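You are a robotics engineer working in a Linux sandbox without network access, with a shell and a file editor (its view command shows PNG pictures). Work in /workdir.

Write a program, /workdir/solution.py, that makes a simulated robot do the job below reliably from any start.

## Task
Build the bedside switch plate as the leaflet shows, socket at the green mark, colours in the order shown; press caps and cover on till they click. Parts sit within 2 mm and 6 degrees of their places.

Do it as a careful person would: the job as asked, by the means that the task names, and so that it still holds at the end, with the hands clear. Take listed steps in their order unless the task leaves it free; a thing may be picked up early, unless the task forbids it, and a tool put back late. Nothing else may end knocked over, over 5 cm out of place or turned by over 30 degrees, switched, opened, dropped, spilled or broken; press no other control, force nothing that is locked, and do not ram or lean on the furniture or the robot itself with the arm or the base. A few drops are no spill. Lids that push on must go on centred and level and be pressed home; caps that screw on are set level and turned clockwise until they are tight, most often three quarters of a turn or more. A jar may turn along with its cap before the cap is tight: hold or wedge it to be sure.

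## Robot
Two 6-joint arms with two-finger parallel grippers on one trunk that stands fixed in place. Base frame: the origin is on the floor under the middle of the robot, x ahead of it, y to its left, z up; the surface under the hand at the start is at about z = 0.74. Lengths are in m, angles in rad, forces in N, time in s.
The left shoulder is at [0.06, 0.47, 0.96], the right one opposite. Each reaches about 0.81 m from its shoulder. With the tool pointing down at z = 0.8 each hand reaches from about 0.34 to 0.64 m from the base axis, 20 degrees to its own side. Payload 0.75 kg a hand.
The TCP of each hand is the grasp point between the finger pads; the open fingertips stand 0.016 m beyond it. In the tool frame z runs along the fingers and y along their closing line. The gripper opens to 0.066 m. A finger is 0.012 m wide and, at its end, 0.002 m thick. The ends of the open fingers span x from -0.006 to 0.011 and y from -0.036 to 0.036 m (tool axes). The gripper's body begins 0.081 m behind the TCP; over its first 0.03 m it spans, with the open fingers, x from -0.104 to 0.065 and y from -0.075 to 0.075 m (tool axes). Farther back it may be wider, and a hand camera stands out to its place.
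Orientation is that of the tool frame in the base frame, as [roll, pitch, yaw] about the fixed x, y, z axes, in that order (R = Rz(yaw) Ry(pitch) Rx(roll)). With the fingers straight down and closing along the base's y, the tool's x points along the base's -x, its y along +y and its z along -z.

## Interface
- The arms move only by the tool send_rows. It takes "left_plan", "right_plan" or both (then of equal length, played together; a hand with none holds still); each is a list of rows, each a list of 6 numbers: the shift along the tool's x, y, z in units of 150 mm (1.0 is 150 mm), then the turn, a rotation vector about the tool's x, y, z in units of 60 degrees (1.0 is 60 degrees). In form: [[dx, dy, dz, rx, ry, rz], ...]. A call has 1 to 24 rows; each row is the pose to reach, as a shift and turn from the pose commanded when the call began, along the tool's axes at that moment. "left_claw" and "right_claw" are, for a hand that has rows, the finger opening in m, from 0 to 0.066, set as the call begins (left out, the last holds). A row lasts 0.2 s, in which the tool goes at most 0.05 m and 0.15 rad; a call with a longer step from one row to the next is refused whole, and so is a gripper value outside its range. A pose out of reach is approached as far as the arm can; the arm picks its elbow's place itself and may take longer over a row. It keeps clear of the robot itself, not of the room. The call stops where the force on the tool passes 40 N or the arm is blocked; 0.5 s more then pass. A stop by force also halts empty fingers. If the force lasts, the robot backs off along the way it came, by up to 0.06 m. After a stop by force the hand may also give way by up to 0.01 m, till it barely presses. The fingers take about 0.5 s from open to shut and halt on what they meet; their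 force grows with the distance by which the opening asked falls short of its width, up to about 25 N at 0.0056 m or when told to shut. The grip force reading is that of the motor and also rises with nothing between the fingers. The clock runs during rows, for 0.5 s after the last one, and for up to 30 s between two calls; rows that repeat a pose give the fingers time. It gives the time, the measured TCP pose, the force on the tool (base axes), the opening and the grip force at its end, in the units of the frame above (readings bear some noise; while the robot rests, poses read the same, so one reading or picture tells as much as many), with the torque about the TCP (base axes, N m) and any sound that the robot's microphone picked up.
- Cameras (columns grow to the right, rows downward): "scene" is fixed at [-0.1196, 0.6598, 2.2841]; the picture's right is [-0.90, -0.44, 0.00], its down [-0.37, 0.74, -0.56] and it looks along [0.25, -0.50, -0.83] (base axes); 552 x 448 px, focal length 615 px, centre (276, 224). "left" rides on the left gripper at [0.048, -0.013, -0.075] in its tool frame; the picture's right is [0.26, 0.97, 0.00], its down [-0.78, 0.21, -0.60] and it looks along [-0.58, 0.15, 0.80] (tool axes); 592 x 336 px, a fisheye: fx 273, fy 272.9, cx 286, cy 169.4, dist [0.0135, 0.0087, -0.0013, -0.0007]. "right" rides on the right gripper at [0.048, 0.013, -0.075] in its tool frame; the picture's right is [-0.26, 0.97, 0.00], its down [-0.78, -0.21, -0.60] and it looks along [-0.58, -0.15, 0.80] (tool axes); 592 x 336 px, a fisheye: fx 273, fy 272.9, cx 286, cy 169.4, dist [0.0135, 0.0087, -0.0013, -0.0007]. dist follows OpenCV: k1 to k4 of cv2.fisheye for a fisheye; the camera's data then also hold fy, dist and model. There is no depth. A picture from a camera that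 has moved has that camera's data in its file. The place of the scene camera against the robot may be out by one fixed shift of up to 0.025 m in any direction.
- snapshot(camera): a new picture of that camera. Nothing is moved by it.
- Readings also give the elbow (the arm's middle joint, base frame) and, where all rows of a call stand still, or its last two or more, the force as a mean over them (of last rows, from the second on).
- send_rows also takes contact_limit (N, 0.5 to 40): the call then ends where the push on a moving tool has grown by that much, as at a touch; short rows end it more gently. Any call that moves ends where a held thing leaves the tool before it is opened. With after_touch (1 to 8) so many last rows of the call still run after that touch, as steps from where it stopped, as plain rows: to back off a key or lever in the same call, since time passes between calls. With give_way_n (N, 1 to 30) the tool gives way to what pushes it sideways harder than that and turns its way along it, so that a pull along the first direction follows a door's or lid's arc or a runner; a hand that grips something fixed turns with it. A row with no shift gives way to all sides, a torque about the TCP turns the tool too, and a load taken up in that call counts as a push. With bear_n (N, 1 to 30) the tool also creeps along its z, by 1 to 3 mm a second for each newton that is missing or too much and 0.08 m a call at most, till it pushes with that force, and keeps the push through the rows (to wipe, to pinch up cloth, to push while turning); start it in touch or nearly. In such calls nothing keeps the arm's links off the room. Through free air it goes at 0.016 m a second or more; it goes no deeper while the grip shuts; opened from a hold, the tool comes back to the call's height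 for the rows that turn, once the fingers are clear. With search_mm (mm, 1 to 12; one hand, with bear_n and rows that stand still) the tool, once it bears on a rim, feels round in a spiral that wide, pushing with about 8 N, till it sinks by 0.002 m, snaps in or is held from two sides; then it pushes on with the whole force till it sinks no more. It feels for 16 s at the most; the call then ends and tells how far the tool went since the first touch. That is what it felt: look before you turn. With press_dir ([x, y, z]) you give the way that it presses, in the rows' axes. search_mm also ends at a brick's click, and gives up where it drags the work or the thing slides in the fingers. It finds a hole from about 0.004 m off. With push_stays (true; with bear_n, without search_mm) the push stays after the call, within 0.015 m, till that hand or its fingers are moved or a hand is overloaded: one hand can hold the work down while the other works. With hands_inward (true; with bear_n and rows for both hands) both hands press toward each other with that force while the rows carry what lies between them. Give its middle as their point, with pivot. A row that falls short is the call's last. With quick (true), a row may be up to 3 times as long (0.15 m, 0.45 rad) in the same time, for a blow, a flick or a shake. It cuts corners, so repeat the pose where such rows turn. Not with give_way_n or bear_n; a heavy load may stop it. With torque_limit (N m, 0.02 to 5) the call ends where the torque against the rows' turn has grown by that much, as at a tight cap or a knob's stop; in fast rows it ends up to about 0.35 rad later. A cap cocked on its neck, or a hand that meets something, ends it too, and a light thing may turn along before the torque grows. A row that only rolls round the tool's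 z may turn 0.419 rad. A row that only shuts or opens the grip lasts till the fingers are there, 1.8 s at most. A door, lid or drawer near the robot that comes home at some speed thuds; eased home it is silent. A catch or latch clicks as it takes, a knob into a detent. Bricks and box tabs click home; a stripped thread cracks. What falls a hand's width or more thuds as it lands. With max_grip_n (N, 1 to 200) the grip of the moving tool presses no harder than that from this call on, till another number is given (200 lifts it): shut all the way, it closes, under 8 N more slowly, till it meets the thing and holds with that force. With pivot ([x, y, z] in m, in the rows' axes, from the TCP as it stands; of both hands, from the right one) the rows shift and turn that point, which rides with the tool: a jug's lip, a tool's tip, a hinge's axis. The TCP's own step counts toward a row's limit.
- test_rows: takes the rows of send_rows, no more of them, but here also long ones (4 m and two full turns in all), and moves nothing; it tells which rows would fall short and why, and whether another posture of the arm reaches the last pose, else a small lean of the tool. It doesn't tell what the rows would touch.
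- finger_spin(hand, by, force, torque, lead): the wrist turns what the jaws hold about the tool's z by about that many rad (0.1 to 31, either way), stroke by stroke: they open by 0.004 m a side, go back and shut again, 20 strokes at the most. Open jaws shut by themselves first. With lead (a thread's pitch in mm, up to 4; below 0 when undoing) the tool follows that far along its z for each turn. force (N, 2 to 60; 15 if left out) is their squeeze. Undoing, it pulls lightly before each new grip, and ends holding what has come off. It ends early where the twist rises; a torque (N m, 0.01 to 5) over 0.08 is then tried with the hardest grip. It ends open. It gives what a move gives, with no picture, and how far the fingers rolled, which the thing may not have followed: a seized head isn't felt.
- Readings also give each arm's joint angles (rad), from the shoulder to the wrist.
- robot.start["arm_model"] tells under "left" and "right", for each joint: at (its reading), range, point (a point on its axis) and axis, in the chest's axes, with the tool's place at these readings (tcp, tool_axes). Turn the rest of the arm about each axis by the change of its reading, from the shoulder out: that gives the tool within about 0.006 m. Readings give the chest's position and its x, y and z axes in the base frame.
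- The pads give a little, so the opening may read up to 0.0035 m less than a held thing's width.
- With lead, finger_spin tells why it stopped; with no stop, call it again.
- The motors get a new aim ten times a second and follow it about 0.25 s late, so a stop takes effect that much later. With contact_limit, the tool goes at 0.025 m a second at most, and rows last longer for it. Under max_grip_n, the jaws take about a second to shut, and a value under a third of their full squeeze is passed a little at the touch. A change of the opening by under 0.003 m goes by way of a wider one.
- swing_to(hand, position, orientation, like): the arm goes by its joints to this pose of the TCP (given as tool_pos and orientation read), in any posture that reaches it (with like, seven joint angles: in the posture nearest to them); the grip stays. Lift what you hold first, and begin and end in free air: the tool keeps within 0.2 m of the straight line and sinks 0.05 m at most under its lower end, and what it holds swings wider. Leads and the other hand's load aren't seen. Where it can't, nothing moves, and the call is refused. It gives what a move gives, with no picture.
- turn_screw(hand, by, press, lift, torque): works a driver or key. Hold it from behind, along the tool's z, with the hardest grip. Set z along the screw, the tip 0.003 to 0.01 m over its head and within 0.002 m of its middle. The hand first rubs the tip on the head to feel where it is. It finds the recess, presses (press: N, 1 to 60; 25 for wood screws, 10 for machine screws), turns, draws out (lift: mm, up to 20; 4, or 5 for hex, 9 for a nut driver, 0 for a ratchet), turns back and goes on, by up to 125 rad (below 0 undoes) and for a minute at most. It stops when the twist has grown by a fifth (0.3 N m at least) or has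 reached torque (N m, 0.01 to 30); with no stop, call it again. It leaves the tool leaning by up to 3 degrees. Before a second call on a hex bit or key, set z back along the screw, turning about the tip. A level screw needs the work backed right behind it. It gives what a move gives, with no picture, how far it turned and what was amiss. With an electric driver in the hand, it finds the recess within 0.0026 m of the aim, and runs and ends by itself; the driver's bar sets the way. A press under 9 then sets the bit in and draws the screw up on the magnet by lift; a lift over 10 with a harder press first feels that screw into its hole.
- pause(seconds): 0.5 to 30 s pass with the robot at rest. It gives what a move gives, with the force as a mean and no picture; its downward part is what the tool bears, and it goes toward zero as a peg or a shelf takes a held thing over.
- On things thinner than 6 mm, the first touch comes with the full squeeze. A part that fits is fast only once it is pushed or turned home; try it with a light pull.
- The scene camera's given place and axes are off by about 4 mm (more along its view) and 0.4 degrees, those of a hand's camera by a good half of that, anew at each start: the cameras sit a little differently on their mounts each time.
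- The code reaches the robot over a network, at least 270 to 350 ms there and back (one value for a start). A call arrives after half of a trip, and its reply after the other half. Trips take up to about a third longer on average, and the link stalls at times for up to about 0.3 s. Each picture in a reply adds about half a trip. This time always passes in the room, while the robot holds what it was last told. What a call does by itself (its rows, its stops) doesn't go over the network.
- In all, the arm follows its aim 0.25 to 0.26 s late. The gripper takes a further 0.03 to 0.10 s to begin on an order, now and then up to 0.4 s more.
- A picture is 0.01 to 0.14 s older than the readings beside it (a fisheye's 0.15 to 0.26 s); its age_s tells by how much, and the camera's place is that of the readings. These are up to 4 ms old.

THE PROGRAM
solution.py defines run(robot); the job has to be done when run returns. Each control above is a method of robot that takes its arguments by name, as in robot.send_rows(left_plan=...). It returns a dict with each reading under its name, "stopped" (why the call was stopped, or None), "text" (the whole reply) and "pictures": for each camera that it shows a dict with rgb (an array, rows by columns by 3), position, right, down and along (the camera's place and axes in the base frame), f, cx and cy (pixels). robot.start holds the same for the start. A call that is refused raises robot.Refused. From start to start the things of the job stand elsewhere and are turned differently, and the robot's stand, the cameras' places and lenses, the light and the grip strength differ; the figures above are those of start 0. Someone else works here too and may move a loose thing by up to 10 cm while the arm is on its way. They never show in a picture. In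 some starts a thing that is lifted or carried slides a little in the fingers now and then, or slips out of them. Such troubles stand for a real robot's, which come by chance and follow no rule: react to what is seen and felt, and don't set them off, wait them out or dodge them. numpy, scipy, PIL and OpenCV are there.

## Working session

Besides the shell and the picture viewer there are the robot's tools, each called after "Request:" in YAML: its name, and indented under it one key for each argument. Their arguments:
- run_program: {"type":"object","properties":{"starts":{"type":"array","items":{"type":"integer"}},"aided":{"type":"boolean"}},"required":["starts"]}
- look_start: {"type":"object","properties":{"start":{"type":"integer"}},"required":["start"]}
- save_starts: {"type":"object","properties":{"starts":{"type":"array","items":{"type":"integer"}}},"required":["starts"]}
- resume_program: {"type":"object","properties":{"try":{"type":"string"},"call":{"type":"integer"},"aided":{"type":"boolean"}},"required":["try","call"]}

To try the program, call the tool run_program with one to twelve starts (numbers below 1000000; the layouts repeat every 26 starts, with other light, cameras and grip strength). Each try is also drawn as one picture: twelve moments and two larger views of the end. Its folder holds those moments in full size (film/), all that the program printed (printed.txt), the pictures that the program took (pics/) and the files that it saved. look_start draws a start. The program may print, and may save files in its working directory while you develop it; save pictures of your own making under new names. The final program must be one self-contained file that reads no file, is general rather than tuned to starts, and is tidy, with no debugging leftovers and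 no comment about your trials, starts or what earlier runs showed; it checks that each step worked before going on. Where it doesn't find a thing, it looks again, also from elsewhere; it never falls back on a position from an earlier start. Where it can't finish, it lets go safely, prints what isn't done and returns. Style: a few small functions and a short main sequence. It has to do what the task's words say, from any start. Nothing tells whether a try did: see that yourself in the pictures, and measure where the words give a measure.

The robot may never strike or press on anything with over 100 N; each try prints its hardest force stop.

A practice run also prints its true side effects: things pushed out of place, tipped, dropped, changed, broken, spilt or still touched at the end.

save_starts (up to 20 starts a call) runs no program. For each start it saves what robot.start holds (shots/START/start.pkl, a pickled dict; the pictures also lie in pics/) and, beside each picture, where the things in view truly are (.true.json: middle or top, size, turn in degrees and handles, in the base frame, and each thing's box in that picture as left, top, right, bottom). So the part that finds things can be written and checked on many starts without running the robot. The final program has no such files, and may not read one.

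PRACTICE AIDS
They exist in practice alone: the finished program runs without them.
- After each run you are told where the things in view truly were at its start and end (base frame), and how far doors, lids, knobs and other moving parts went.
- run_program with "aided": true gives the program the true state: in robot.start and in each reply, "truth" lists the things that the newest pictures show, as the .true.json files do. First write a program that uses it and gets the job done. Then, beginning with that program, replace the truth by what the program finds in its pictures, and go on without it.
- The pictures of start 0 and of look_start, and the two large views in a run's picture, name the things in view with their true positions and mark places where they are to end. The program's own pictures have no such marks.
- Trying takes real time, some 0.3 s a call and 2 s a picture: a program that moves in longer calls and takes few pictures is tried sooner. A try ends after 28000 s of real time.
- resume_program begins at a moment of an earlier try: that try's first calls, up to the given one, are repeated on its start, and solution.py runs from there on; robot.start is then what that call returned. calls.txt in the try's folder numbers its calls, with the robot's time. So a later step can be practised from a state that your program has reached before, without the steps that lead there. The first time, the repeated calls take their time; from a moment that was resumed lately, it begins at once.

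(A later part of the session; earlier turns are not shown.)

View /workdir/tmp/a.png

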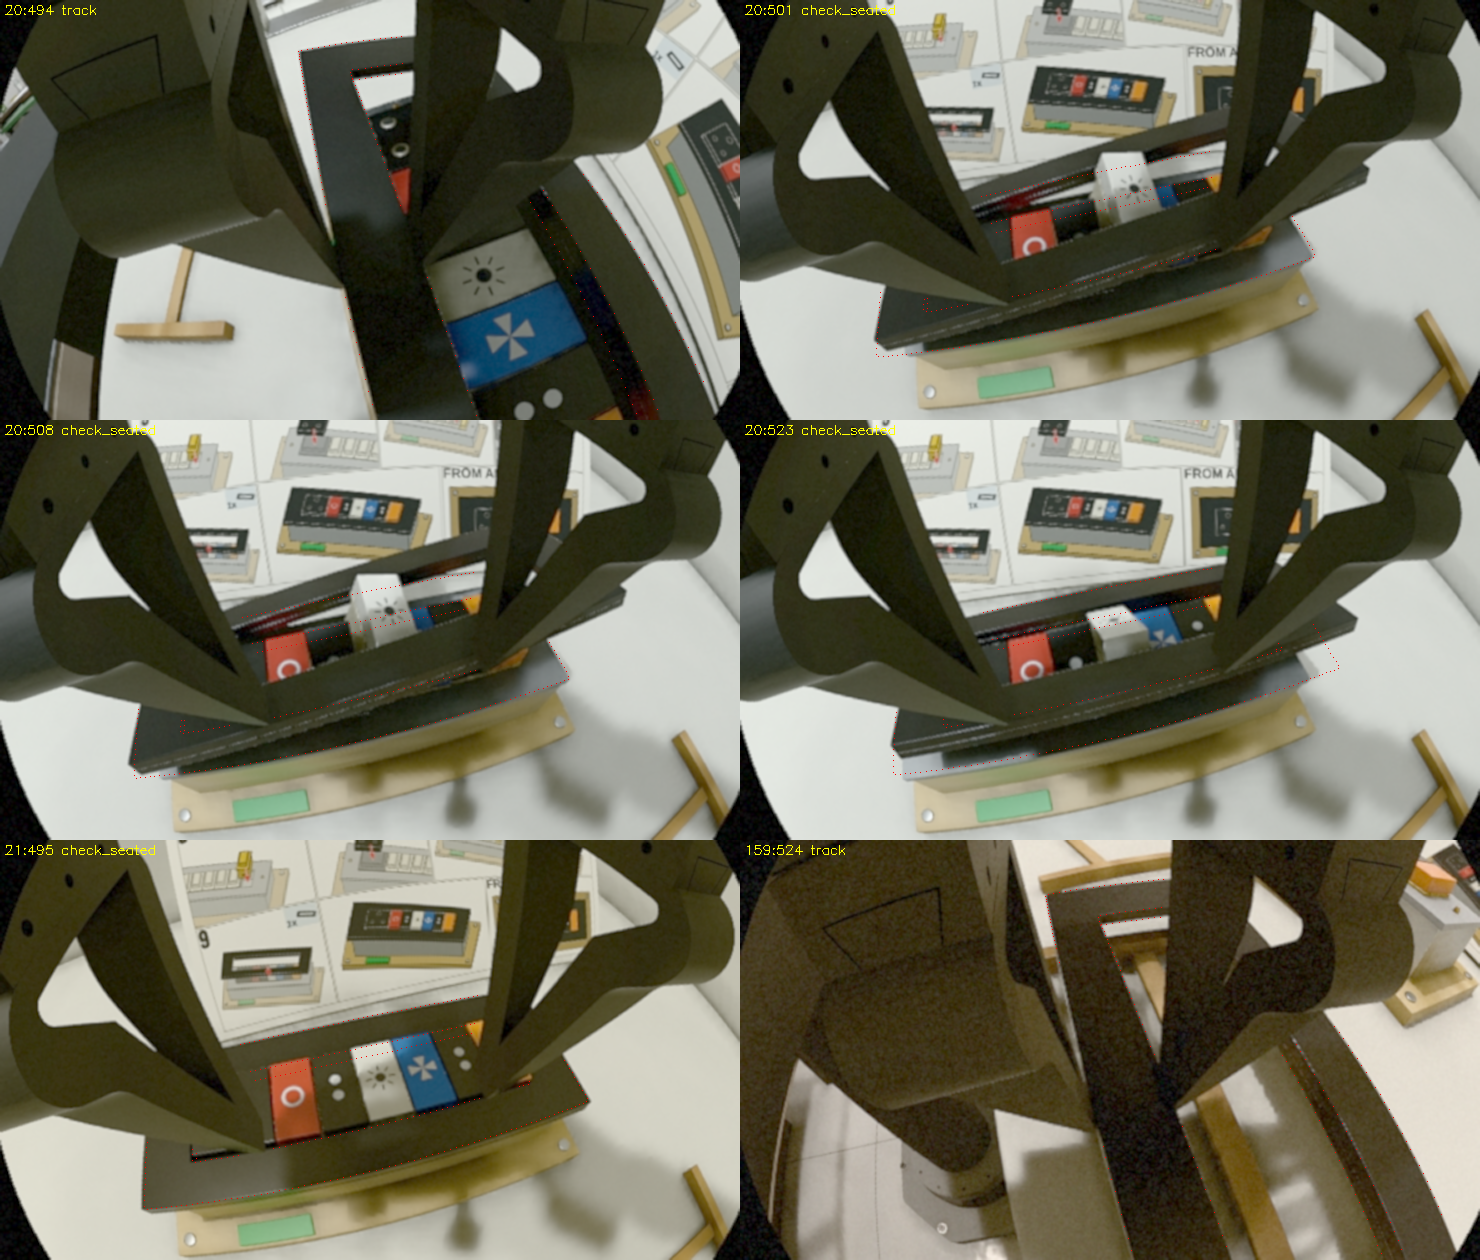

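```bash
cd /workdir; wc -l dev/p*.py; cat dev/p6_job.py
```

```text
   95 dev/p1_base.py
  188 dev/p2_shapes.py
  180 dev/p3_view.py
  221 dev/p4_arm.py
  102 dev/p5_find.py
  499 dev/p6_job.py
 1285 total

# ---------------------------------------------------------------- the job

WORK_HALF_WIDTH = 0.42   # the hands keep within this of the box, along the row
AWAY = -np.pi / 2        # the grip's yaw at which the hand's camera looks away from the robot
SLIDES = [((0.25, 0.2, 0.4), 0.2),   # how far a part may have moved in the fingers (mm, degrees)
          ((0.7, 0.3, 2.5), 0.3), ((2, 0.5, 3), (1, 5, 1))]


class Bench:
    """The two arms, the box and what is known of the parts."""

    def __init__(self, robot):
        self.left, self.right = Arm(robot, "left"), Arm(robot, "right")
        self.parts, self.box = leaflet(), None
        self.fixed = []                          # shapes and poses of what stands in the way
        self.busy = None                         # the arm that moved last
        self.troubles = Trouble, robot.Refused

    def clicks(self):
        return self.left.clicks + self.right.clicks

    def landmarks(self):
        frame = self.parts[0]
        return [(BOX, self.box)] + [(FRAME, frame.pose)] * frame.seated

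    def things(self, but=None):
        return [(part.shape, part.pose) for part in self.parts if part.pose is not None and part is not but]

    def room(self, points, but=None):
        """How far the points keep from all things and from the work area's ends."""
        ends = WORK_HALF_WIDTH - np.abs(apply(inv(self.box), points)[..., 0]).max(-1)
        return clearance(points, self.things(but) + self.fixed), ends

    def can_be(self, part, frame):
        """Whether the part can be at this pose; only a fallen plate lies over other things."""
        return part.may_lean or self.room(apply(raised(frame, 4), part.shape.points * (0.7, 0.7, 0)), part)[0] > 0

    def look(self, arm):
        if arm.load:
            arm.load.pose = arm.tool @ arm.held
        frame = self.parts[0]
        return arm.look(self.landmarks(), self.things(but=frame if frame.seated else None))

    def detour(self, arm, target, points, height, depth):
        """A way with the hand's points above a height, and across no farther back than depth (mm)."""
        ends = [arm.drawn_in(raised(at, max(0, height - (apply(at, points)[:, 2].min() - TABLE_Z) / MM)))
                for at in (arm.tool, target)]
        beyond = [apply(inv(self.box), at[:3, 3])[1] - depth * MM for at in ends]
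        corners = ends[:1] + [pose(-by * self.box[:3, 1]) @ at for at, by in zip(ends, beyond) if by > 0] + ends[1:]
        legs = [arm.route(start, end) for start, end in zip(corners, corners[1:])]
        return sum(legs, []) if all(legs) else []

    def travel(self, arm, target, opening=None):
        """Go to a pose over all that stands between, and round the leaflet."""
        self.busy, points, enough = arm, hand_points(max(opening or 0, arm.opening / MM)), 0.012
        if arm.load:
            points = np.vstack([points, apply(arm.held, arm.load.shape.points)])
            enough += 0.2 * arm.load.shape.half.max()
        best, most = None, -np.inf
        for height, depth in product(range(45, 130, 7), (1000, 50, 0)):
            way = self.detour(arm, target, points, height, depth)
            swept = [apply(at, points) for a, b in zip(way, way[1:]) for at in between(a, b, 0.008, 0.1)]
            room = self.room(np.vstack(swept), arm.load)[0] if way else -np.inf
            if room > most + MM:
                best, most = way, room
            if most > enough:
                break
        if best is None:
            raise Trouble(f"the {arm.side} arm finds no way")
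        arm.move(*best, target, opening=opening, step=0.03 if arm.load else 0.04)

    def park(self, arm):
        place = (-410, -240, 170) if arm is self.left else (210, -110, 120)
        target = self.box @ grip(*place, AWAY if arm is self.left else -0.5)
        if norm(gap(arm.tool, target)[:3]) > 0.03:
            self.travel(arm, target, 66)

    def make_way(self, arm, place):
        """Park the other arm if it is near a place that this one goes to."""
        other = self.left if arm is self.right else self.right
        if other is self.left or norm(gap(other.tool, place)[:2]) < 0.4:
            self.park(other)


def calibrate(bench):
    """Find the box, which sets the frame for all else, and adjust both arms to it."""
    left, right = bench.left, bench.right
    left.anchor()
    right.anchor()
    left.move(grip(280, 180, 960, np.pi), step=0.04)
    seen, view = find_box(right, [grip(x, y, 970, np.pi) for x, y in ((432, -190), (400, -160), (480, -240), (380, -280))])
    level = about(right.tool[:3, 3] + (0, 0, 0.2), np.r_[0, 0, 0, np.cross(seen[:3, 2], (0, 0, 1))]) @ seen
    bench.box = pose((*level[:2, 3], TABLE_Z), (0, 0, yaw_of(level)))
    right.calibrate(view, bench.landmarks(), seen=seen)
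    right.calibrate(view, bench.landmarks())
    views = [view]
    for station in (grip(-150, -110, 165, AWAY), grip(0, -60, 120, AWAY), grip(190, -100, 165, AWAY), grip(90, 0, 110)):
        right.move(right.drawn_in(bench.box @ station), step=0.04)
        views.append(bench.look(right))
    bench.fixed = [(BOX, bench.box), (TRUNK, np.eye(4))] + find_sheet(views, bench.box)
    bench.park(right)
    seen, view = find_box(left, [grip(x, y, 950, 150 * DEG, lean * DEG)
                                 for x, y, lean in ((395, -40, 20), (385, -70, 30), (440, -30, 30))])
    left.calibrate(view, bench.landmarks(), seen=seen)
    left.calibrate(view, bench.landmarks())
    left.move(grip(400, 40, 860, 110 * DEG, 10 * DEG), step=0.04)
    bench.look(left)


def survey(bench, arm, parts, columns=(220, 310), rows=(-260, -180, -100, -20, 55)):
    """Look over an arm's side of the table and note where these parts stand."""
    side, views = -1 if arm is bench.left else 1, []
    for x, y in [(x, y) for row, y in enumerate(rows) for x in columns[::(-1) ** row]]:
        stations = [bench.box @ grip(side * x, y, 165, AWAY, lean * DEG) for lean in range(15 * (y > 0), 50, 5)]
        station = next((at for at in stations if arm.slack(at) > 0.15), None)
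        if station is not None and bench.room(apply(station, hand_points(66)))[0] > 0.012:
            bench.make_way(arm, station)
            bench.travel(arm, station, 66)
            views.append(bench.look(arm))
    found = [(score + 0.1 * (part.shape.half[0] > 0.02) - 0.15 * times_near(at, part.mistaken), at, name)
             for name, part in {part.name: part for part in parts}.items() for score, at in sightings(views, part)]
    for _, at, name in sorted(found, key=lambda sighting: -sighting[0]):
        part = next((part for part in parts if part.name == name and part.pose is None), None)
        if part and bench.can_be(part, at):
            part.pose = at
            if part.stand is None:
                part.stand = at
                bench.fixed += [(bar, at @ under) for bar, under in REST * part.plate]


def search(bench, part):
    """Look for a part round where it was lost, then on its own side of the table, then all over."""
    arms = (bench.right, bench.left) if part.clicks else (bench.left, bench.right)
    rounds = [(arm, grid) for grid in ((), ((110, 265), (-280, -215, -150, -85, -20, 45))) for arm in arms]
    if part.lost is not None:
        x, y, _ = apply(inv(bench.box), part.lost[:3, 3]) / MM
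        rounds.insert(0, (bench.right, ((x - 50, x + 50), (y - 100, y - 40))))
    for arm, grid in rounds:
        survey(bench, arm, [part], *grid)
        if part.pose is not None:
            return
    raise Trouble("it is nowhere to be seen")


def askew(yaw):
    """How far closing fingers turn a part that they meet at this yaw."""
    return (yaw + np.pi / 4) % (np.pi / 2) - np.pi / 4


def hold_on(pinch, yaw, lean):
    """The tool's pose on a block, and the width between the fingers.

    For the farthest reaches the fingers move toward the block's near end, and lean no more.
    """
    (x, y, _), size, heading = pinch.mean(1), np.ptp(pinch[:2], axis=1), np.array([np.cos(yaw), np.sin(yaw)])
    lean, share = min(lean, 55 * DEG), max(0, lean / DEG - 45) / 20
    short = share * (np.ptp(size * np.abs(heading)) / 2 - 2) - 7 * np.sin(lean)
    tool = shift(*short * heading) @ grip(x, y, pinch[2, 0] + 4.8 * abs(np.sin(lean)), yaw, lean)
    return tool, size[::-1] @ np.abs(heading)


def approach_points(width):
    """Points of the hand on its way to a grip of this width, in the axes of that grip."""
    return np.vstack([hand_points(width + 9), apply(shift(z=-20), hand_points(width + 9)), apply(shift(z=-55), hand_points(66))])


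def best_hold(bench, part, arms, yaws, leans, goal, squeeze=np.inf):
    """The cost, arm, hold and width that take the part to a goal most upright and with most room.

    Holds that have been tried count as worse. Left out are those that lack more
    room than squeeze and those that would jam on two corners.
    """
    options, diagonal = [], norm(np.ptp(part.pinch[:2], axis=1))
    for yaw, lean in product(yaws, np.array(leans) * DEG):
        hold, width = hold_on(part.pinch, yaw, lean)
        ends = part.pose @ hold, goal @ spin(-askew(yaw)) @ hold
        points = np.vstack([apply(ends[0], approach_points(width)), apply(ends[1], hand_points(width + 9))])
        things, sides = bench.room(points[points[:, 2] > TABLE_Z + 0.08 * part.plate], part)
        cost = abs(lean) + 4 * max(0, lean - 40 * DEG) + 0.1 * abs(yaw) + 2 * abs(np.sin(2 * yaw))
        cost += 60 * max(0, 0.008 - things) + 20 * max(0, -sides) + 0.4 * times_near(ends[0], part.tried)
        if width < 0.93 * diagonal and min(things, sides / 5) > -squeeze and points[:, 2].min() > TABLE_Z - 0.008:
            options += [(cost, arm, hold, width, ends) for arm in arms]
    plans = []
    for cost, arm, hold, width, ends in sorted(options, key=lambda option: option[0]):
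        if all(cost < plan[0] for plan in plans):
            slack = arm.slack(*(near for at in ends for near in (at, raised(at, 45), at @ shift(z=-55))))
            if slack > 0.08:
                plans.append((cost + 1.5 * max(0, 0.5 - slack), arm, hold, width))
    return min(plans, key=lambda plan: plan[0], default=None)


def locate(bench, arm, part, spread):
    """Refine a loose part's pose from close by, and make sure that it is that part."""
    def fit(at, wide):
        return view.fit(part.shape, at, part.doubt(at, wide, wide), bench.things(but=part), starts=150)

    view, expected = bench.look(arm), part.pose
    frame, match = fit(expected, spread)
    if spread > 2 and on_table(expected):
        fits = [fit(at, spread) for at in view.candidates(part.shape, expected[2, 3], 8)
                if norm(gap(at, expected)[:3]) < 2 * part.shape.half.max() and bench.can_be(part, at)]
        frame, _ = max(fits + [(frame, match)], key=lambda fit: fit[1] - norm(gap(expected, fit[0]) * (2, 2, 0, 0, 0, 0.1)))
        fits = [fit(frame @ spin(quarter * np.pi / 2), 1.5) for quarter in range(4)]
        frame, match = max(fits, key=lambda fit: fit[1] - 0.025 * abs(gap(bench.box, fit[0])[5]))
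    part.pose = frame
    if match < 0.42 or likeness(view, part, frame, bench.things(but=part)) < 0.2:
        part.lose(expected)
    if part.pose is None or not times_near(frame, [expected]):
        part.mistaken += (expected,)
        raise Trouble("it is not where it was seen")


def track(bench, arm):
    """See how the part lies in the hand now; tells whether it was seen there."""
    if arm.opening < 4 * MM:
        raise Trouble("it slipped out of the fingers")
    view, shape = bench.look(arm), arm.load.shape
    expected = arm.tool @ arm.held
    view.claim(bench.landmarks(), [(shape, expected)])
    fits = [view.fit(shape, expected, doubt(*slide, arm.tool), centre=(arm.tool @ TIPS)[:3, 3]) for slide in SLIDES]
    frame, match = max(fits, key=lambda fit: fit[1] - norm(gap(expected, fit[0]).reshape(2, 3), axis=1) @ (14, 1))
    if match > 0.35:
        arm.held = inv(arm.tool) @ frame
    return match > 0.35


def reach_for(bench, part, arm, hold, width):
    """Bring the open fingers round the part, looking at it twice on the way."""
    bench.make_way(arm, part.pose)
    bench.travel(arm, part.pose @ hold @ shift(z=-55), 66)
    part.tried += (part.pose @ hold,)
    roomy = not part.plate and bench.room(apply(part.pose @ hold, hand_points(width + 18)), part)[0] > 0.006
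    for back, spread in ((20, 5), (0, 1.5)):
        locate(bench, arm, part, spread)
        target = part.pose @ hold @ shift(z=-back)
        arm.move(target, opening=min(66, width + (18 if roomy else 9)), step=0.012, free=back > 0)
        if gap(target, arm.tool)[2] > (11 if back else 7) * MM:
            raise Trouble("the hand is blocked")


def pick(bench, part, arm, hold, width):
    reach_for(bench, part, arm, hold, width)
    arm.fingers(0)
    turn = askew(yaw_of(hold))
    if not -7 < arm.opening / MM - hold_on(part.pinch, yaw_of(hold) - turn, 0)[1] < 1.5:
        raise Trouble("the fingers did not close on it")
    arm.load = part
    arm.held = nudged(inv(hold), gap(inv(hold), inv(arm.tool) @ part.pose) * (1, 0, 1, 0, 1, 0)) @ spin(turn)
    if on_table(part.pose):
        part.stand = part.pose
    arm.move(raised(arm.tool, 12), step=0.012)
    if not track(bench, arm):
        raise Trouble("it is not seen in the hand")


def let_go(arm):
    """Take the strain off the held part, open the fingers a little and rise."""
    arm.move(arm.tool, free=False)
    arm.load.pose, arm.load = arm.tool @ arm.held, None
    arm.fingers(min(66, arm.opening / MM + 9))
    arm.move(raised(arm.tool, 12), raised(arm.tool, 12) @ shift(z=-20), step=0.012)


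def set_down(bench, arm, spot):
    part = arm.load
    bench.travel(arm, arm.drawn_in(raised(spot @ inv(arm.held), 12)))
    track(bench, arm)
    down = arm.drawn_in(raised(spot @ inv(arm.held), -5))
    arm.move(raised(down, 12), down, step=0.004, free=False)
    let_go(arm)
    part.pose = raised(down @ arm.held, 5)


def free_spot(bench, part, hold, width, arm, reach, lanes):
    """A place near the part with room for it and the hand, within an arm's reach and off the lanes."""
    x, y = np.meshgrid(np.arange(-340, 340, 8), np.arange(-190, 120, 8))
    spots = apply(bench.box, np.c_[x.ravel(), y.ravel(), np.zeros(x.size)] * MM)
    footprint, hand = (spots[:, None] + points @ bench.box[:3, :3].T for points in (
        part.shape.points[::3] * (1, 1, 0) - (0, 0, 0.02), apply(hold, hand_points(width))))
    room = np.min([bench.room(footprint, part)[0], bench.room(hand, part)[0], clearance(footprint, lanes)], axis=0)
    stretch = norm((spots - arm.chain.pivots[1])[:, :2], axis=1)
    cost = norm(spots - part.pose[:3, 3], axis=1) + 20 * (0.022 - room).clip(0) + 20 * (stretch - reach).clip(0)
    return pose(spots[cost.argmin()], (0, 0, yaw_of(bench.box)))


def plan_shift(bench, part, lanes=()):
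    """The spot, arm, hold and width that move a part toward where the right hand can take it upright."""
    left, right, options = bench.left, bench.right, []
    zones = [(0, right, 0.47), (0.2, left, 0.5)] if lanes else [(0, right, 0.555)]
    for detour, *toward in zones + [(1, left, 0.58), (1.3, left, 0.65), (1.6, right, 0.65)]:
        plan = 0, None, *hold_on(part.pinch, 0, 0)
        for _ in range(2):
            if plan and all(detour < option[0] for option in options):
                spot = free_spot(bench, part, *plan[2:], *toward, lanes)
                plan = best_hold(bench, part, (left, right), np.arange(-11, 13) * 15 * DEG, range(0, 70, 5), spot)
                if plan:
                    options.append((plan[0] + detour + 3 * times_near(spot, [part.pose]), spot, *plan[1:]))
    if not options:
        part.mistaken += (part.pose,)
        part.lose(part.pose)
        raise Trouble(f"no hand reaches the {part.name}")
    return min(options, key=lambda option: option[0])[1:]


def bring_near(bench, part, lanes=()):
    """Move a part toward the right hand, and before it the loose parts that stand in the hand's lane."""
    spot, arm, hold, width = plan_shift(bench, part, lanes)
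    points = apply(part.pose @ hold, approach_points(width))
    in_the_way = [other for other in bench.parts if not (lanes or other is part or other.pose is None or other.plate)
                  and on_table(other.pose) and clearance(points, [(other.shape, other.pose)]) < MM]
    for other in in_the_way:
        bring_near(bench, other, [(LANE, part.pose @ spin(yaw_of(hold)) @ shift(50))])
    if in_the_way:
        spot, arm, hold, width = plan_shift(bench, part)
    pick(bench, part, arm, hold, width)
    set_down(bench, arm, spot)


def fetch(bench, part):
    """Get the part into the right hand."""
    if part.pose is None:
        search(bench, part)
    movable, mouth = not part.plate, bench.box @ part.seat @ part.entry
    for squeeze in (0.002, 0.01, np.inf):
        plan = best_hold(bench, part, [bench.right], [AWAY if part.shape is FRAME else 0],
                         range(-24, 13, 4) if movable else [0], mouth, squeeze if movable else np.inf)
        if plan:
            return pick(bench, part, *plan[1:])
        bring_near(bench, part)
    raise Trouble("the right hand does not reach it")


def insert(bench, part):
    """Lower the held part onto what it fits, trying again where it stands on a rim."""
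    arm, seat, clicks = bench.right, bench.box @ part.seat, bench.clicks()
    bench.travel(arm, arm.drawn_in(raised(seat @ part.entry @ inv(arm.held), 30 if part.plate else 24)))
    track(bench, arm)
    for attempt in range(10):
        aside = 0.4 * np.sqrt(max(0, attempt - 1))
        mouth = seat @ shift(aside * np.cos(2.4 * attempt), aside * np.sin(2.4 * attempt)) @ part.entry
        for height in (12, 4):
            arm.move(raised(mouth @ inv(arm.held), height), step=0.004)
            track(bench, arm)
        arm.move(raised(mouth @ inv(arm.held), -6.5), step=0.003, free=False)
        if bench.clicks() > clicks or gap(mouth, arm.tool @ arm.held)[2] < -2.9 * MM:
            if any(part.stroke):
                arm.move(shift(*seat[:3, :3] @ part.stroke) @ arm.tool, step=0.004, free=False)
            return
    raise Trouble("it does not go in")


def inspect(bench, part):
    """Look how a part that has been let go over its place lies; tells whether it is there."""
    arm, seat = bench.right, bench.box @ part.seat
    part.pose = seat
    station = grip(0, -45, 70, AWAY) if part.plate else grip(15, 0, part.shape.height / MM + 40, 0, 6 * DEG)
    bench.travel(arm, arm.drawn_in(seat @ station), 66)
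    view = bench.look(arm)
    caps = [(other.shape, other.pose) for other in bench.parts if other.clicks and other.seated and part.plate]
    if caps:
        below = [(part.shape, raised(seat, -1))]
        view.camera = inv(about(seat[:3, 3], view.align(caps, seat[:3, 3], doubt(1.5, 0.3), below)[0])) @ view.camera
        view.claim(caps, below)
    fits = [view.fit(part.shape, seat, doubt((3, 3, 1), (0.3, 0.2, 1), seat), caps)]
    fits += [view.fit(part.shape, seat @ shift(6 * x, 7 * y, 8) @ pose(turn=(-0.23 * y, 0.05 * x, 0)),
                      doubt((wide, wide, 2), (wide, 0.5 if part.plate else 3, 1), seat), caps)
             for x, y, wide in product((-1, 0, 1), (-1, 0, 1), (2, 5))]
    part.pose, match = max(fits, key=lambda fit: fit[1])
    return match > 0.5 and likeness(view, part, part.pose) > 0.2


def nudge(bench, cover, beyond=0.0):
    """Push the cover by its low edge to the middle, or so far beyond, for the opposite rail to drop off the caps."""
    arm, seat, half = bench.right, bench.box @ cover.seat, cover.shape.half
    lie = inv(seat) @ cover.pose
    low = lie[:2, 3] + lie[:2, 2] * half
    side = np.sign(low) * (np.abs(low) == np.abs(low).max())
    places = [side * (half / MM + out) for out in (20 + np.abs(lie[:2, 3]) / MM, 6 - beyond)]
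    ways = [[seat @ grip(x, y, 3, 0, lean * DEG) for x, y in places] for lean in range(0, 35, 5)]
    start, end = max(ways, key=lambda way: min(0.3, arm.slack(*way)))
    bench.travel(arm, arm.drawn_in(raised(start, 35)), 0)
    bench.look(arm)
    arm.move(start, step=0.012)
    arm.move(end, step=0.003, free=False)
    arm.move(start, arm.drawn_in(raised(start, 35)), step=0.012)


def settle(bench, part):
    """Whether a part that has been let go lies in its place; the cover is helped there."""
    for attempt in range(7):
        if not inspect(bench, part):
            break
        if np.abs(apply(part.pose - bench.box @ part.seat, part.shape.points)).max() < 5.5 * MM:
            return True
        if part.shape is not COVER:
            break
        nudge(bench, part, 0.7 * attempt)
    part.lose(bench.box @ part.seat)
    return False


def press(bench, part, depth):
    """Press on a part with the fingertips, the cover on its rails; tells whether its top is at its height."""
    arm, opening = bench.right, 62 if part.plate else 14
    tops = [bench.box @ part.seat @ grip(0, 0, part.shape.height / MM, 0, lean * DEG) for lean in (0, 6, 12)]
    top = max(tops, key=lambda at: min(0.45, arm.slack(at)))
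    bench.travel(arm, raised(top, 22), opening)
    arm.move(raised(top, -depth), step=0.004, free=False)
    level = -1.5 < gap(top, arm.tool)[2] / MM < 5.5
    arm.move(raised(top, 24), step=0.012, opening=opening + 4)
    return level


def press_home(bench, part):
    """Press the part down, then harder, and what has come loose too, till a click has been heard for each."""
    clicking = [other for other in bench.parts if other.clicks and (other.seated or other is part)]
    before = bench.clicks()
    if not press(bench, part, 9):
        raise Trouble("it does not go down")
    if part.shape is COVER and bench.clicks() == before:
        nudge(bench, part)
    for depth, other in product((13, 17), reversed(clicking)):
        if bench.clicks() < len(clicking):
            press(bench, other, depth)
    if bench.clicks() < len(clicking):
        raise Trouble("it does not click")


def fit_part(bench, part):
    over_place = part.pose is None and part.lost is not None and norm(gap(part.lost, bench.box @ part.seat)[:2]) < 0.04
    if not (over_place and settle(bench, part)):
        fetch(bench, part)
        insert(bench, part)
        let_go(bench.right)
        if part.plate and not settle(bench, part):
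            raise Trouble("it does not lie in its place")
    if part.shape is not FRAME:
        press_home(bench, part)
    part.pose, part.seated = bench.box @ part.seat, True


def recover(bench):
    """Get the busy arm free and its hand empty; what it holds goes back where it stood, unless it is caught."""
    arm = bench.busy
    try:
        arm.fingers(0 if arm.load else min(66, arm.opening / MM + 9))
        if arm.load and arm.opening < 4 * MM:
            arm.load.lose(arm.tool @ arm.held)
            arm.load = None
        arm.move(arm.drawn_in(raised(arm.tool, 35 * (arm.tool[2, 3] < TABLE_Z + 0.13))), step=0.012, free=False)
        arm.anchor()
        if arm.load:
            set_down(bench, arm, arm.load.stand)
    finally:
        arm.load = None
        for part in bench.parts:
            if not (part.seated or part.pose is None or on_table(part.pose)):
                part.lose(part.pose)


def persist(bench, step, *arguments):
    """Do a step, starting it afresh a few times where it goes wrong."""
    for attempt in range(7):
        try:
            if attempt:
                recover(bench)
            return step(bench, *arguments)
        except bench.troubles as trouble:
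            last = trouble
    raise last


def withdraw(bench):
    """Empty the hands and take them away from the work."""
    if bench.busy.load:
        recover(bench)
    for arm in (bench.busy, bench.left, bench.right):
        bench.park(arm)
    bench.right.move(raised(bench.right.tool, 70))


def run(robot):
    bench = Bench(robot)
    try:
        calibrate(bench)
        persist(bench, survey, bench.left, [part for part in bench.parts if not part.clicks])
        persist(bench, survey, bench.right, [part for part in bench.parts if part.clicks])
        for part in bench.parts:
            persist(bench, fit_part, part)
    except bench.troubles as trouble:
        print(f"Not fitted: {', '.join(part.name for part in bench.parts if not part.seated)} ({trouble}).")
    try:
        if bench.busy:
            persist(bench, withdraw)
    except bench.troubles as trouble:
        print(f"The hands are not clear ({trouble}).")
```

```bash
cd /workdir; cat dev/p1*.py dev/p2*.py
```

```text
"""Builds the bedside switch plate: grid frame, modules, caps and cover.

Every thing is a wire model that is fitted to the edges in the hand cameras'
pictures. The back box is the landmark on which both arms calibrate themselves.
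The right hand assembles; the left one brings it the modules it cannot reach.
"""
from dataclasses import dataclass
from functools import cached_property
from itertools import product

import cv2
import numpy as np
from scipy.spatial.transform import Rotation

MM, DEG = 1e-3, np.pi / 180
TABLE_Z = 0.74
inv, norm = np.linalg.inv, np.linalg.norm


class Trouble(Exception):
    """A step did not work out."""


# ---------------------------------------------------------------- poses (4 x 4)

def pose(position=(0, 0, 0), turn=(0, 0, 0)):
    result = np.eye(4)
    result[:3, :3] = Rotation.from_rotvec(turn).as_matrix()
    result[:3, 3] = position
    return result


def placed(position, axes):
    return pose(position, Rotation.from_matrix(np.transpose(axes)).as_rotvec())


def shift(x=0.0, y=0.0, z=0.0):
    """A translation given in millimetres."""
    return pose(np.array([x, y, z]) * MM)


def raised(frame, millimetres):
    return shift(z=millimetres) @ frame


def on_table(frame):
    return frame[2, 3] < TABLE_Z + 0.02


def spin(angle):
    return pose(turn=(0, 0, angle))


def yaw_of(frame):
    return np.arctan2(frame[1, 0], frame[0, 0])


def apply(frame, points):
    return points @ frame[:3, :3].T + frame[:3, 3]


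def gap(start, end):
    """Shift and rotation vector, in base axes, that lead from one pose to another."""
    turn = Rotation.from_matrix(end[:3, :3] @ start[:3, :3].T).as_rotvec()
    return np.r_[end[:3, 3] - start[:3, 3], turn]


def times_near(frame, others):
    """How many of the other poses are much the same as this one."""
    return sum(norm(gap(frame, other) / np.repeat([0.018, 20 * DEG], 3)) < 1 for other in others)


def about(centre, twist):
    """The motion that turns about a point and then shifts."""
    return pose(centre + twist[:3], twist[3:]) @ pose(-centre)


def nudged(frame, twist):
    return about(frame[:3, 3], twist) @ frame


def between(start, end, step, turn_step):
    """Poses on the straight way to end, no farther apart than the given steps."""
    twist = gap(start, end)
    count = int(max(norm(twist[:3]) / step, norm(twist[3:]) / turn_step)) + 1
    return [nudged(start, twist * i / count) for i in range(1, count + 1)]


def doubt(millimetres, degrees, axes=np.eye(4)):
    """Covariance of a pose, from its standard deviations along the given axes."""
    turn = np.kron(np.eye(2), axes[:3, :3])
    spread = np.r_[np.ones(3) * millimetres * MM, np.ones(3) * degrees * DEG]
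    return turn @ np.diag(spread ** 2) @ turn.T


# ---------------------------------------------------------------- the parts
# Sizes are in mm. A part's origin is the middle of its underside; x runs along
# the row of modules, away from the socket, and y away from the green mark.

def block(half_x, half_y, bottom, top, x=0.0, y=0.0):
    return np.array([[x - half_x, x + half_x], [y - half_y, y + half_y], [bottom, top]])


def loop(corners):
    return list(zip(corners, np.roll(corners, -1, axis=0)))


def outline(solid, level=1):
    """The edges round a block's top (level 1) or underside (level 0)."""
    x, y, z = solid
    return loop([(x[i], y[j], z[level]) for i, j in ((0, 0), (1, 0), (1, 1), (0, 1))])


def wire(solid):
    low, high = outline(solid, 0), outline(solid, 1)
    return low + high + [(a[0], b[0]) for a, b in zip(low, high)]


def ring(x, y, z, radius):
    return loop([(x + 1.08 * radius * np.cos(a), y + 1.08 * radius * np.sin(a), z)
                 for a in np.arange(8) * np.pi / 4])


class Shape:
    """Blocks that hide what lies behind them, and points along the edges that show."""

    def __init__(self, solids, lines, step=2.0):
        self.solids = np.array(solids).reshape(-1, 3, 2) * MM
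        points, tangents = [], []
        for a, b in np.array(lines, float):
            count = max(1, round(norm(b - a) / step))
            points += [a + (b - a) * (i + 0.5) / count for i in range(count)]
            tangents += [(b - a) / norm(b - a)] * count
        self.points, self.tangents = np.array(points) * MM, np.array(tangents)
        self.half = self.solids[:, :2, 1].max(0, initial=0)
        self.height = self.solids[:, 2, 1].max(initial=0)


PITCH = 22.2
BOX_TOP, FRAME_TOP, FLANGE_FOOT, FLANGE_TOP, CAP_TOP, REST_TOP = 52.0, 5.0, 24.5, 26.5, 12.0, 12.0
PRINT_TOP = CAP_TOP + 0.25
DRIFT = 0.8   # a part comes down this much farther from the robot than it is aimed
GREEN_MARK = block(23.8, 7, 12, 14, -67.5, -53.6)


def box_shape():
    body, board = block(113.9, 39.1, 12, BOX_TOP), block(136, 62.1, 0, 12)
    lines = wire(body) + outline(board) + outline(GREEN_MARK) + outline(block(94.9, 36.3, 0, BOX_TOP))
    for x in (-126, 126):
        lines += ring(x, -52.1, 13.4, 4.1) + ring(x, 52.1, 13.4, 4.1)
    return Shape([body, board], lines, 3.0)


def frame_shape():
    plate = block(115, 40, 0, FRAME_TOP)
    lines = outline(plate) + ring(-104, 0, FRAME_TOP, 2.5) + ring(104, 0, FRAME_TOP, 2.5)
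    ribs = np.array([-4, -2, -1, 0, 1, 2, 3, 4]) * PITCH
    for a, b in zip(ribs, ribs[1:]):
        lines += outline(block((b - a) / 2 - 0.9, 20.5, 0, FRAME_TOP, (a + b) / 2))
    return Shape([plate], lines, 3.0)


def module_shape(extra):
    body = block(9.6 + extra, 19.8, 0.8, FLANGE_FOOT)
    flange = block(10.9 + extra, 22.05, FLANGE_FOOT, FLANGE_TOP)
    boss = block(6.9 + extra, 14.85, FLANGE_TOP, 34.2)
    return Shape([body, flange, boss], wire(body) + outline(flange) + wire(boss))


def cap_shape(extra, marks):
    body = block(10.4 + extra, 21.8, 0, CAP_TOP)
    return Shape([body], wire(body) + marks)


def cover_shape():
    solids = [solid for side in (-1, 1) for solid in (
        block(119, 10.4, 4, 10, 0, 34.2 * side), block(119, 9, 0, 10, 0, 35 * side), block(13.5, 44, 4, 10, 105.5 * side))]
    lower = outline(block(89.9, 23.9, 0, 0))[::2] + outline(block(90.9, 23.5, 0, 4))[1::2]
    return Shape(solids, outline(block(119.5, 44.7, 0, 10)) + outline(block(89.9, 23.5, 0, 10)) + lower, 3.0)


def sheet_shape():
    """The leaflet with its panels and its picture from above, from the middle of its foot."""
    sheet = block(212, 152, -2, 0, 0, 152)
    lines = outline(sheet) + outline(block(70.5, 33.5, 0, 0, 130.5, 44)) + outline(block(62.5, 24, 0, 0, 130.5, 44))
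    lines += [((-203, y, 0), (203, y, 0)) for y in (97, 186)] + [((51, 8, 0), (51, 97, 0))]
    lines += [((x, low, 0), (x, 275, 0)) for x, low in ((-203, 8), (-101.5, 8), (0, 97), (101.5, 97), (203, 97))]
    return Shape([sheet], lines, 6.0)


def finger_corners(opening, side):
    """Corners of a finger's outline as its camera sees it, in tool axes (mm)."""
    corners = np.array([(-22.4, 5.55, -40), (-2.05, -0.05, 16.6), (7.55, -0.05, 16.6),
                        (7.55, 2.6, 16.6), (15.05, 18, -20)])
    return (corners + (0, opening / MM / 2, 0)) * (1, side, 1)


def fingers_shape(opening):
    fingers = [finger_corners(opening, side) for side in (-1, 1)]
    return Shape([], [corners[i:i + 2] for corners in fingers for i in (0, 1, 3)], 1.0)


BOX, FRAME, COVER, SHEET = box_shape(), frame_shape(), cover_shape(), sheet_shape()
TRUNK = Shape([block(135, 250, 0, 1500)], [])
LANE = Shape([block(85, 40, 0, 20)], [])   # what a hand that leans far needs of the table
SHEET_WITH_MARGIN = Shape([block(230, 170, -2, 18, 0, 152)], [])
REST = [(Shape([bar], wire(bar)), shift(x, 0, -REST_TOP))
        for x, bar in ((-94, block(6, 50, 0, REST_TOP)), (0, block(94, 6, 0, 4)), (94, block(6, 50, 0, REST_TOP)))]


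@dataclass(eq=False)
class Part:
    name: str
    shape: Shape
    seat: np.ndarray          # its place, from the box
    entry: np.ndarray         # its pose, from its place, as it meets what it fits on
    stroke: tuple             # its last way in the fingers once it has entered (mm)
    pinch: np.ndarray         # the block that the fingers grip
    tint: tuple = (1, 1, 1)   # its hue beside the table's
    dark: bool = False
    symbol: tuple = ()        # spots (x, y) on its top that stand out from it
    clicks: bool = False
    pose: np.ndarray = None
    stand: np.ndarray = None  # where it last stood on the table
    lost: np.ndarray = None   # where it was before it slipped out of the hand or went missing
    seated: bool = False
    mistaken: tuple = ()      # poses at which it was sought in vain
    tried: tuple = ()         # tool poses at which it was reached for

    @property
    def plate(self):
        return self.shape in (FRAME, COVER)

    @property
    def may_lean(self):
        return self.plate and self.lost is not None

    def doubt(self, frame, millimetres, degrees):
        """Covariance of a guess at its pose."""
        height, roll, pitch = (1.5 * millimetres, 2 * degrees, degrees) if self.may_lean else (0.7, 0.3, 0.3)
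        return doubt((millimetres, millimetres, height), (roll, pitch, degrees), frame)

    def lose(self, frame):
        self.pose, self.lost = None, frame


def module(name, slot, wide=0, **looks):
    extra = wide * PITCH / 2
    return Part(name, module_shape(extra), shift(slot * PITCH, 0, BOX_TOP + FRAME_TOP - FLANGE_FOOT),
                shift(0, -DRIFT, FLANGE_FOOT), (0, 0, -5), block(10.9 + extra, 22.05, 13, FLANGE_TOP), **looks)


def cap(name, slot, wide=0, rings=(), marks=(), **looks):
    extra, foot = wide * PITCH / 2, BOX_TOP + FRAME_TOP + FLANGE_TOP - FLANGE_FOOT
    marks = [*marks, *(line for x, y, radius in rings for line in ring(x, y, PRINT_TOP, radius))]
    return Part(name, cap_shape(extra, marks), shift(slot * PITCH, 0, foot),
                shift(0, -DRIFT, 8), (0, 0, 0), block(10.4 + extra, 21.8, 2, CAP_TOP), clicks=True, **looks)


def leaflet():
    """The parts in the order of the leaflet's steps."""
    black = dict(dark=True, symbol=((0, -4.6), (0, 4.6)), rings=((0, -4.6, 3), (0, 4.6, 3)))
    holes = [(x, y, radius + rim) for x, y, radius in ((0, 11.7, 3.4), (-10.6, -9.2, 2.3), (10.6, -9.2, 2.3))
             for rim in (0, 1.5)]
    blade = np.array([(0, 0, PRINT_TOP), (7.2, -3.1, PRINT_TOP), (7.2, 3.1, PRINT_TOP)])
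    fan = [line for quarter in range(4) for line in loop(apply(spin(quarter * np.pi / 2), blade))]
    corner_first = shift(2.5, -21.9 - DRIFT, 28) @ pose(turn=(-12 * DEG, 3 * DEG, 0)) @ shift(y=23.9)
    return [
        Part("grid frame", FRAME, shift(z=BOX_TOP), shift(0.5, -DRIFT, 7), (0, 0, -7), block(PITCH + 0.9, 20, -5.5, FRAME_TOP)),
        module("socket module", -3, wide=1, dark=True),
        *[module("switch module", slot - 1.5, tint=(1, 0.95, 0.77)) for slot in range(5)],
        module("lamp module", 3.5, tint=(1, 0.77, 0.1)),
        cap("socket face", -3, wide=1, dark=True, rings=holes),
        cap("red rocker", -1.5, tint=(1, 0.2, 0.1), rings=((0, 0, 4.3), (0, 0, 5.8))),
        cap("black rocker", -0.5, **black),
        cap("white rocker", 0.5, tint=(1, 0.98, 0.88), symbol=((0, 0),), rings=((0, 0, 2.3),)),
        cap("blue rocker", 1.5, tint=(0.14, 0.51, 1), marks=fan),
        cap("black rocker", 2.5, **black),
        cap("orange lens", 3.5, tint=(1, 0.51, 0.05)),
        Part("cover plate", COVER, shift(z=BOX_TOP + FRAME_TOP), corner_first, (-4.5, -4.5, 0),
             block(20, 10.6, 0, 10, 0, -34.1), dark=True, clicks=True),
    ]
```

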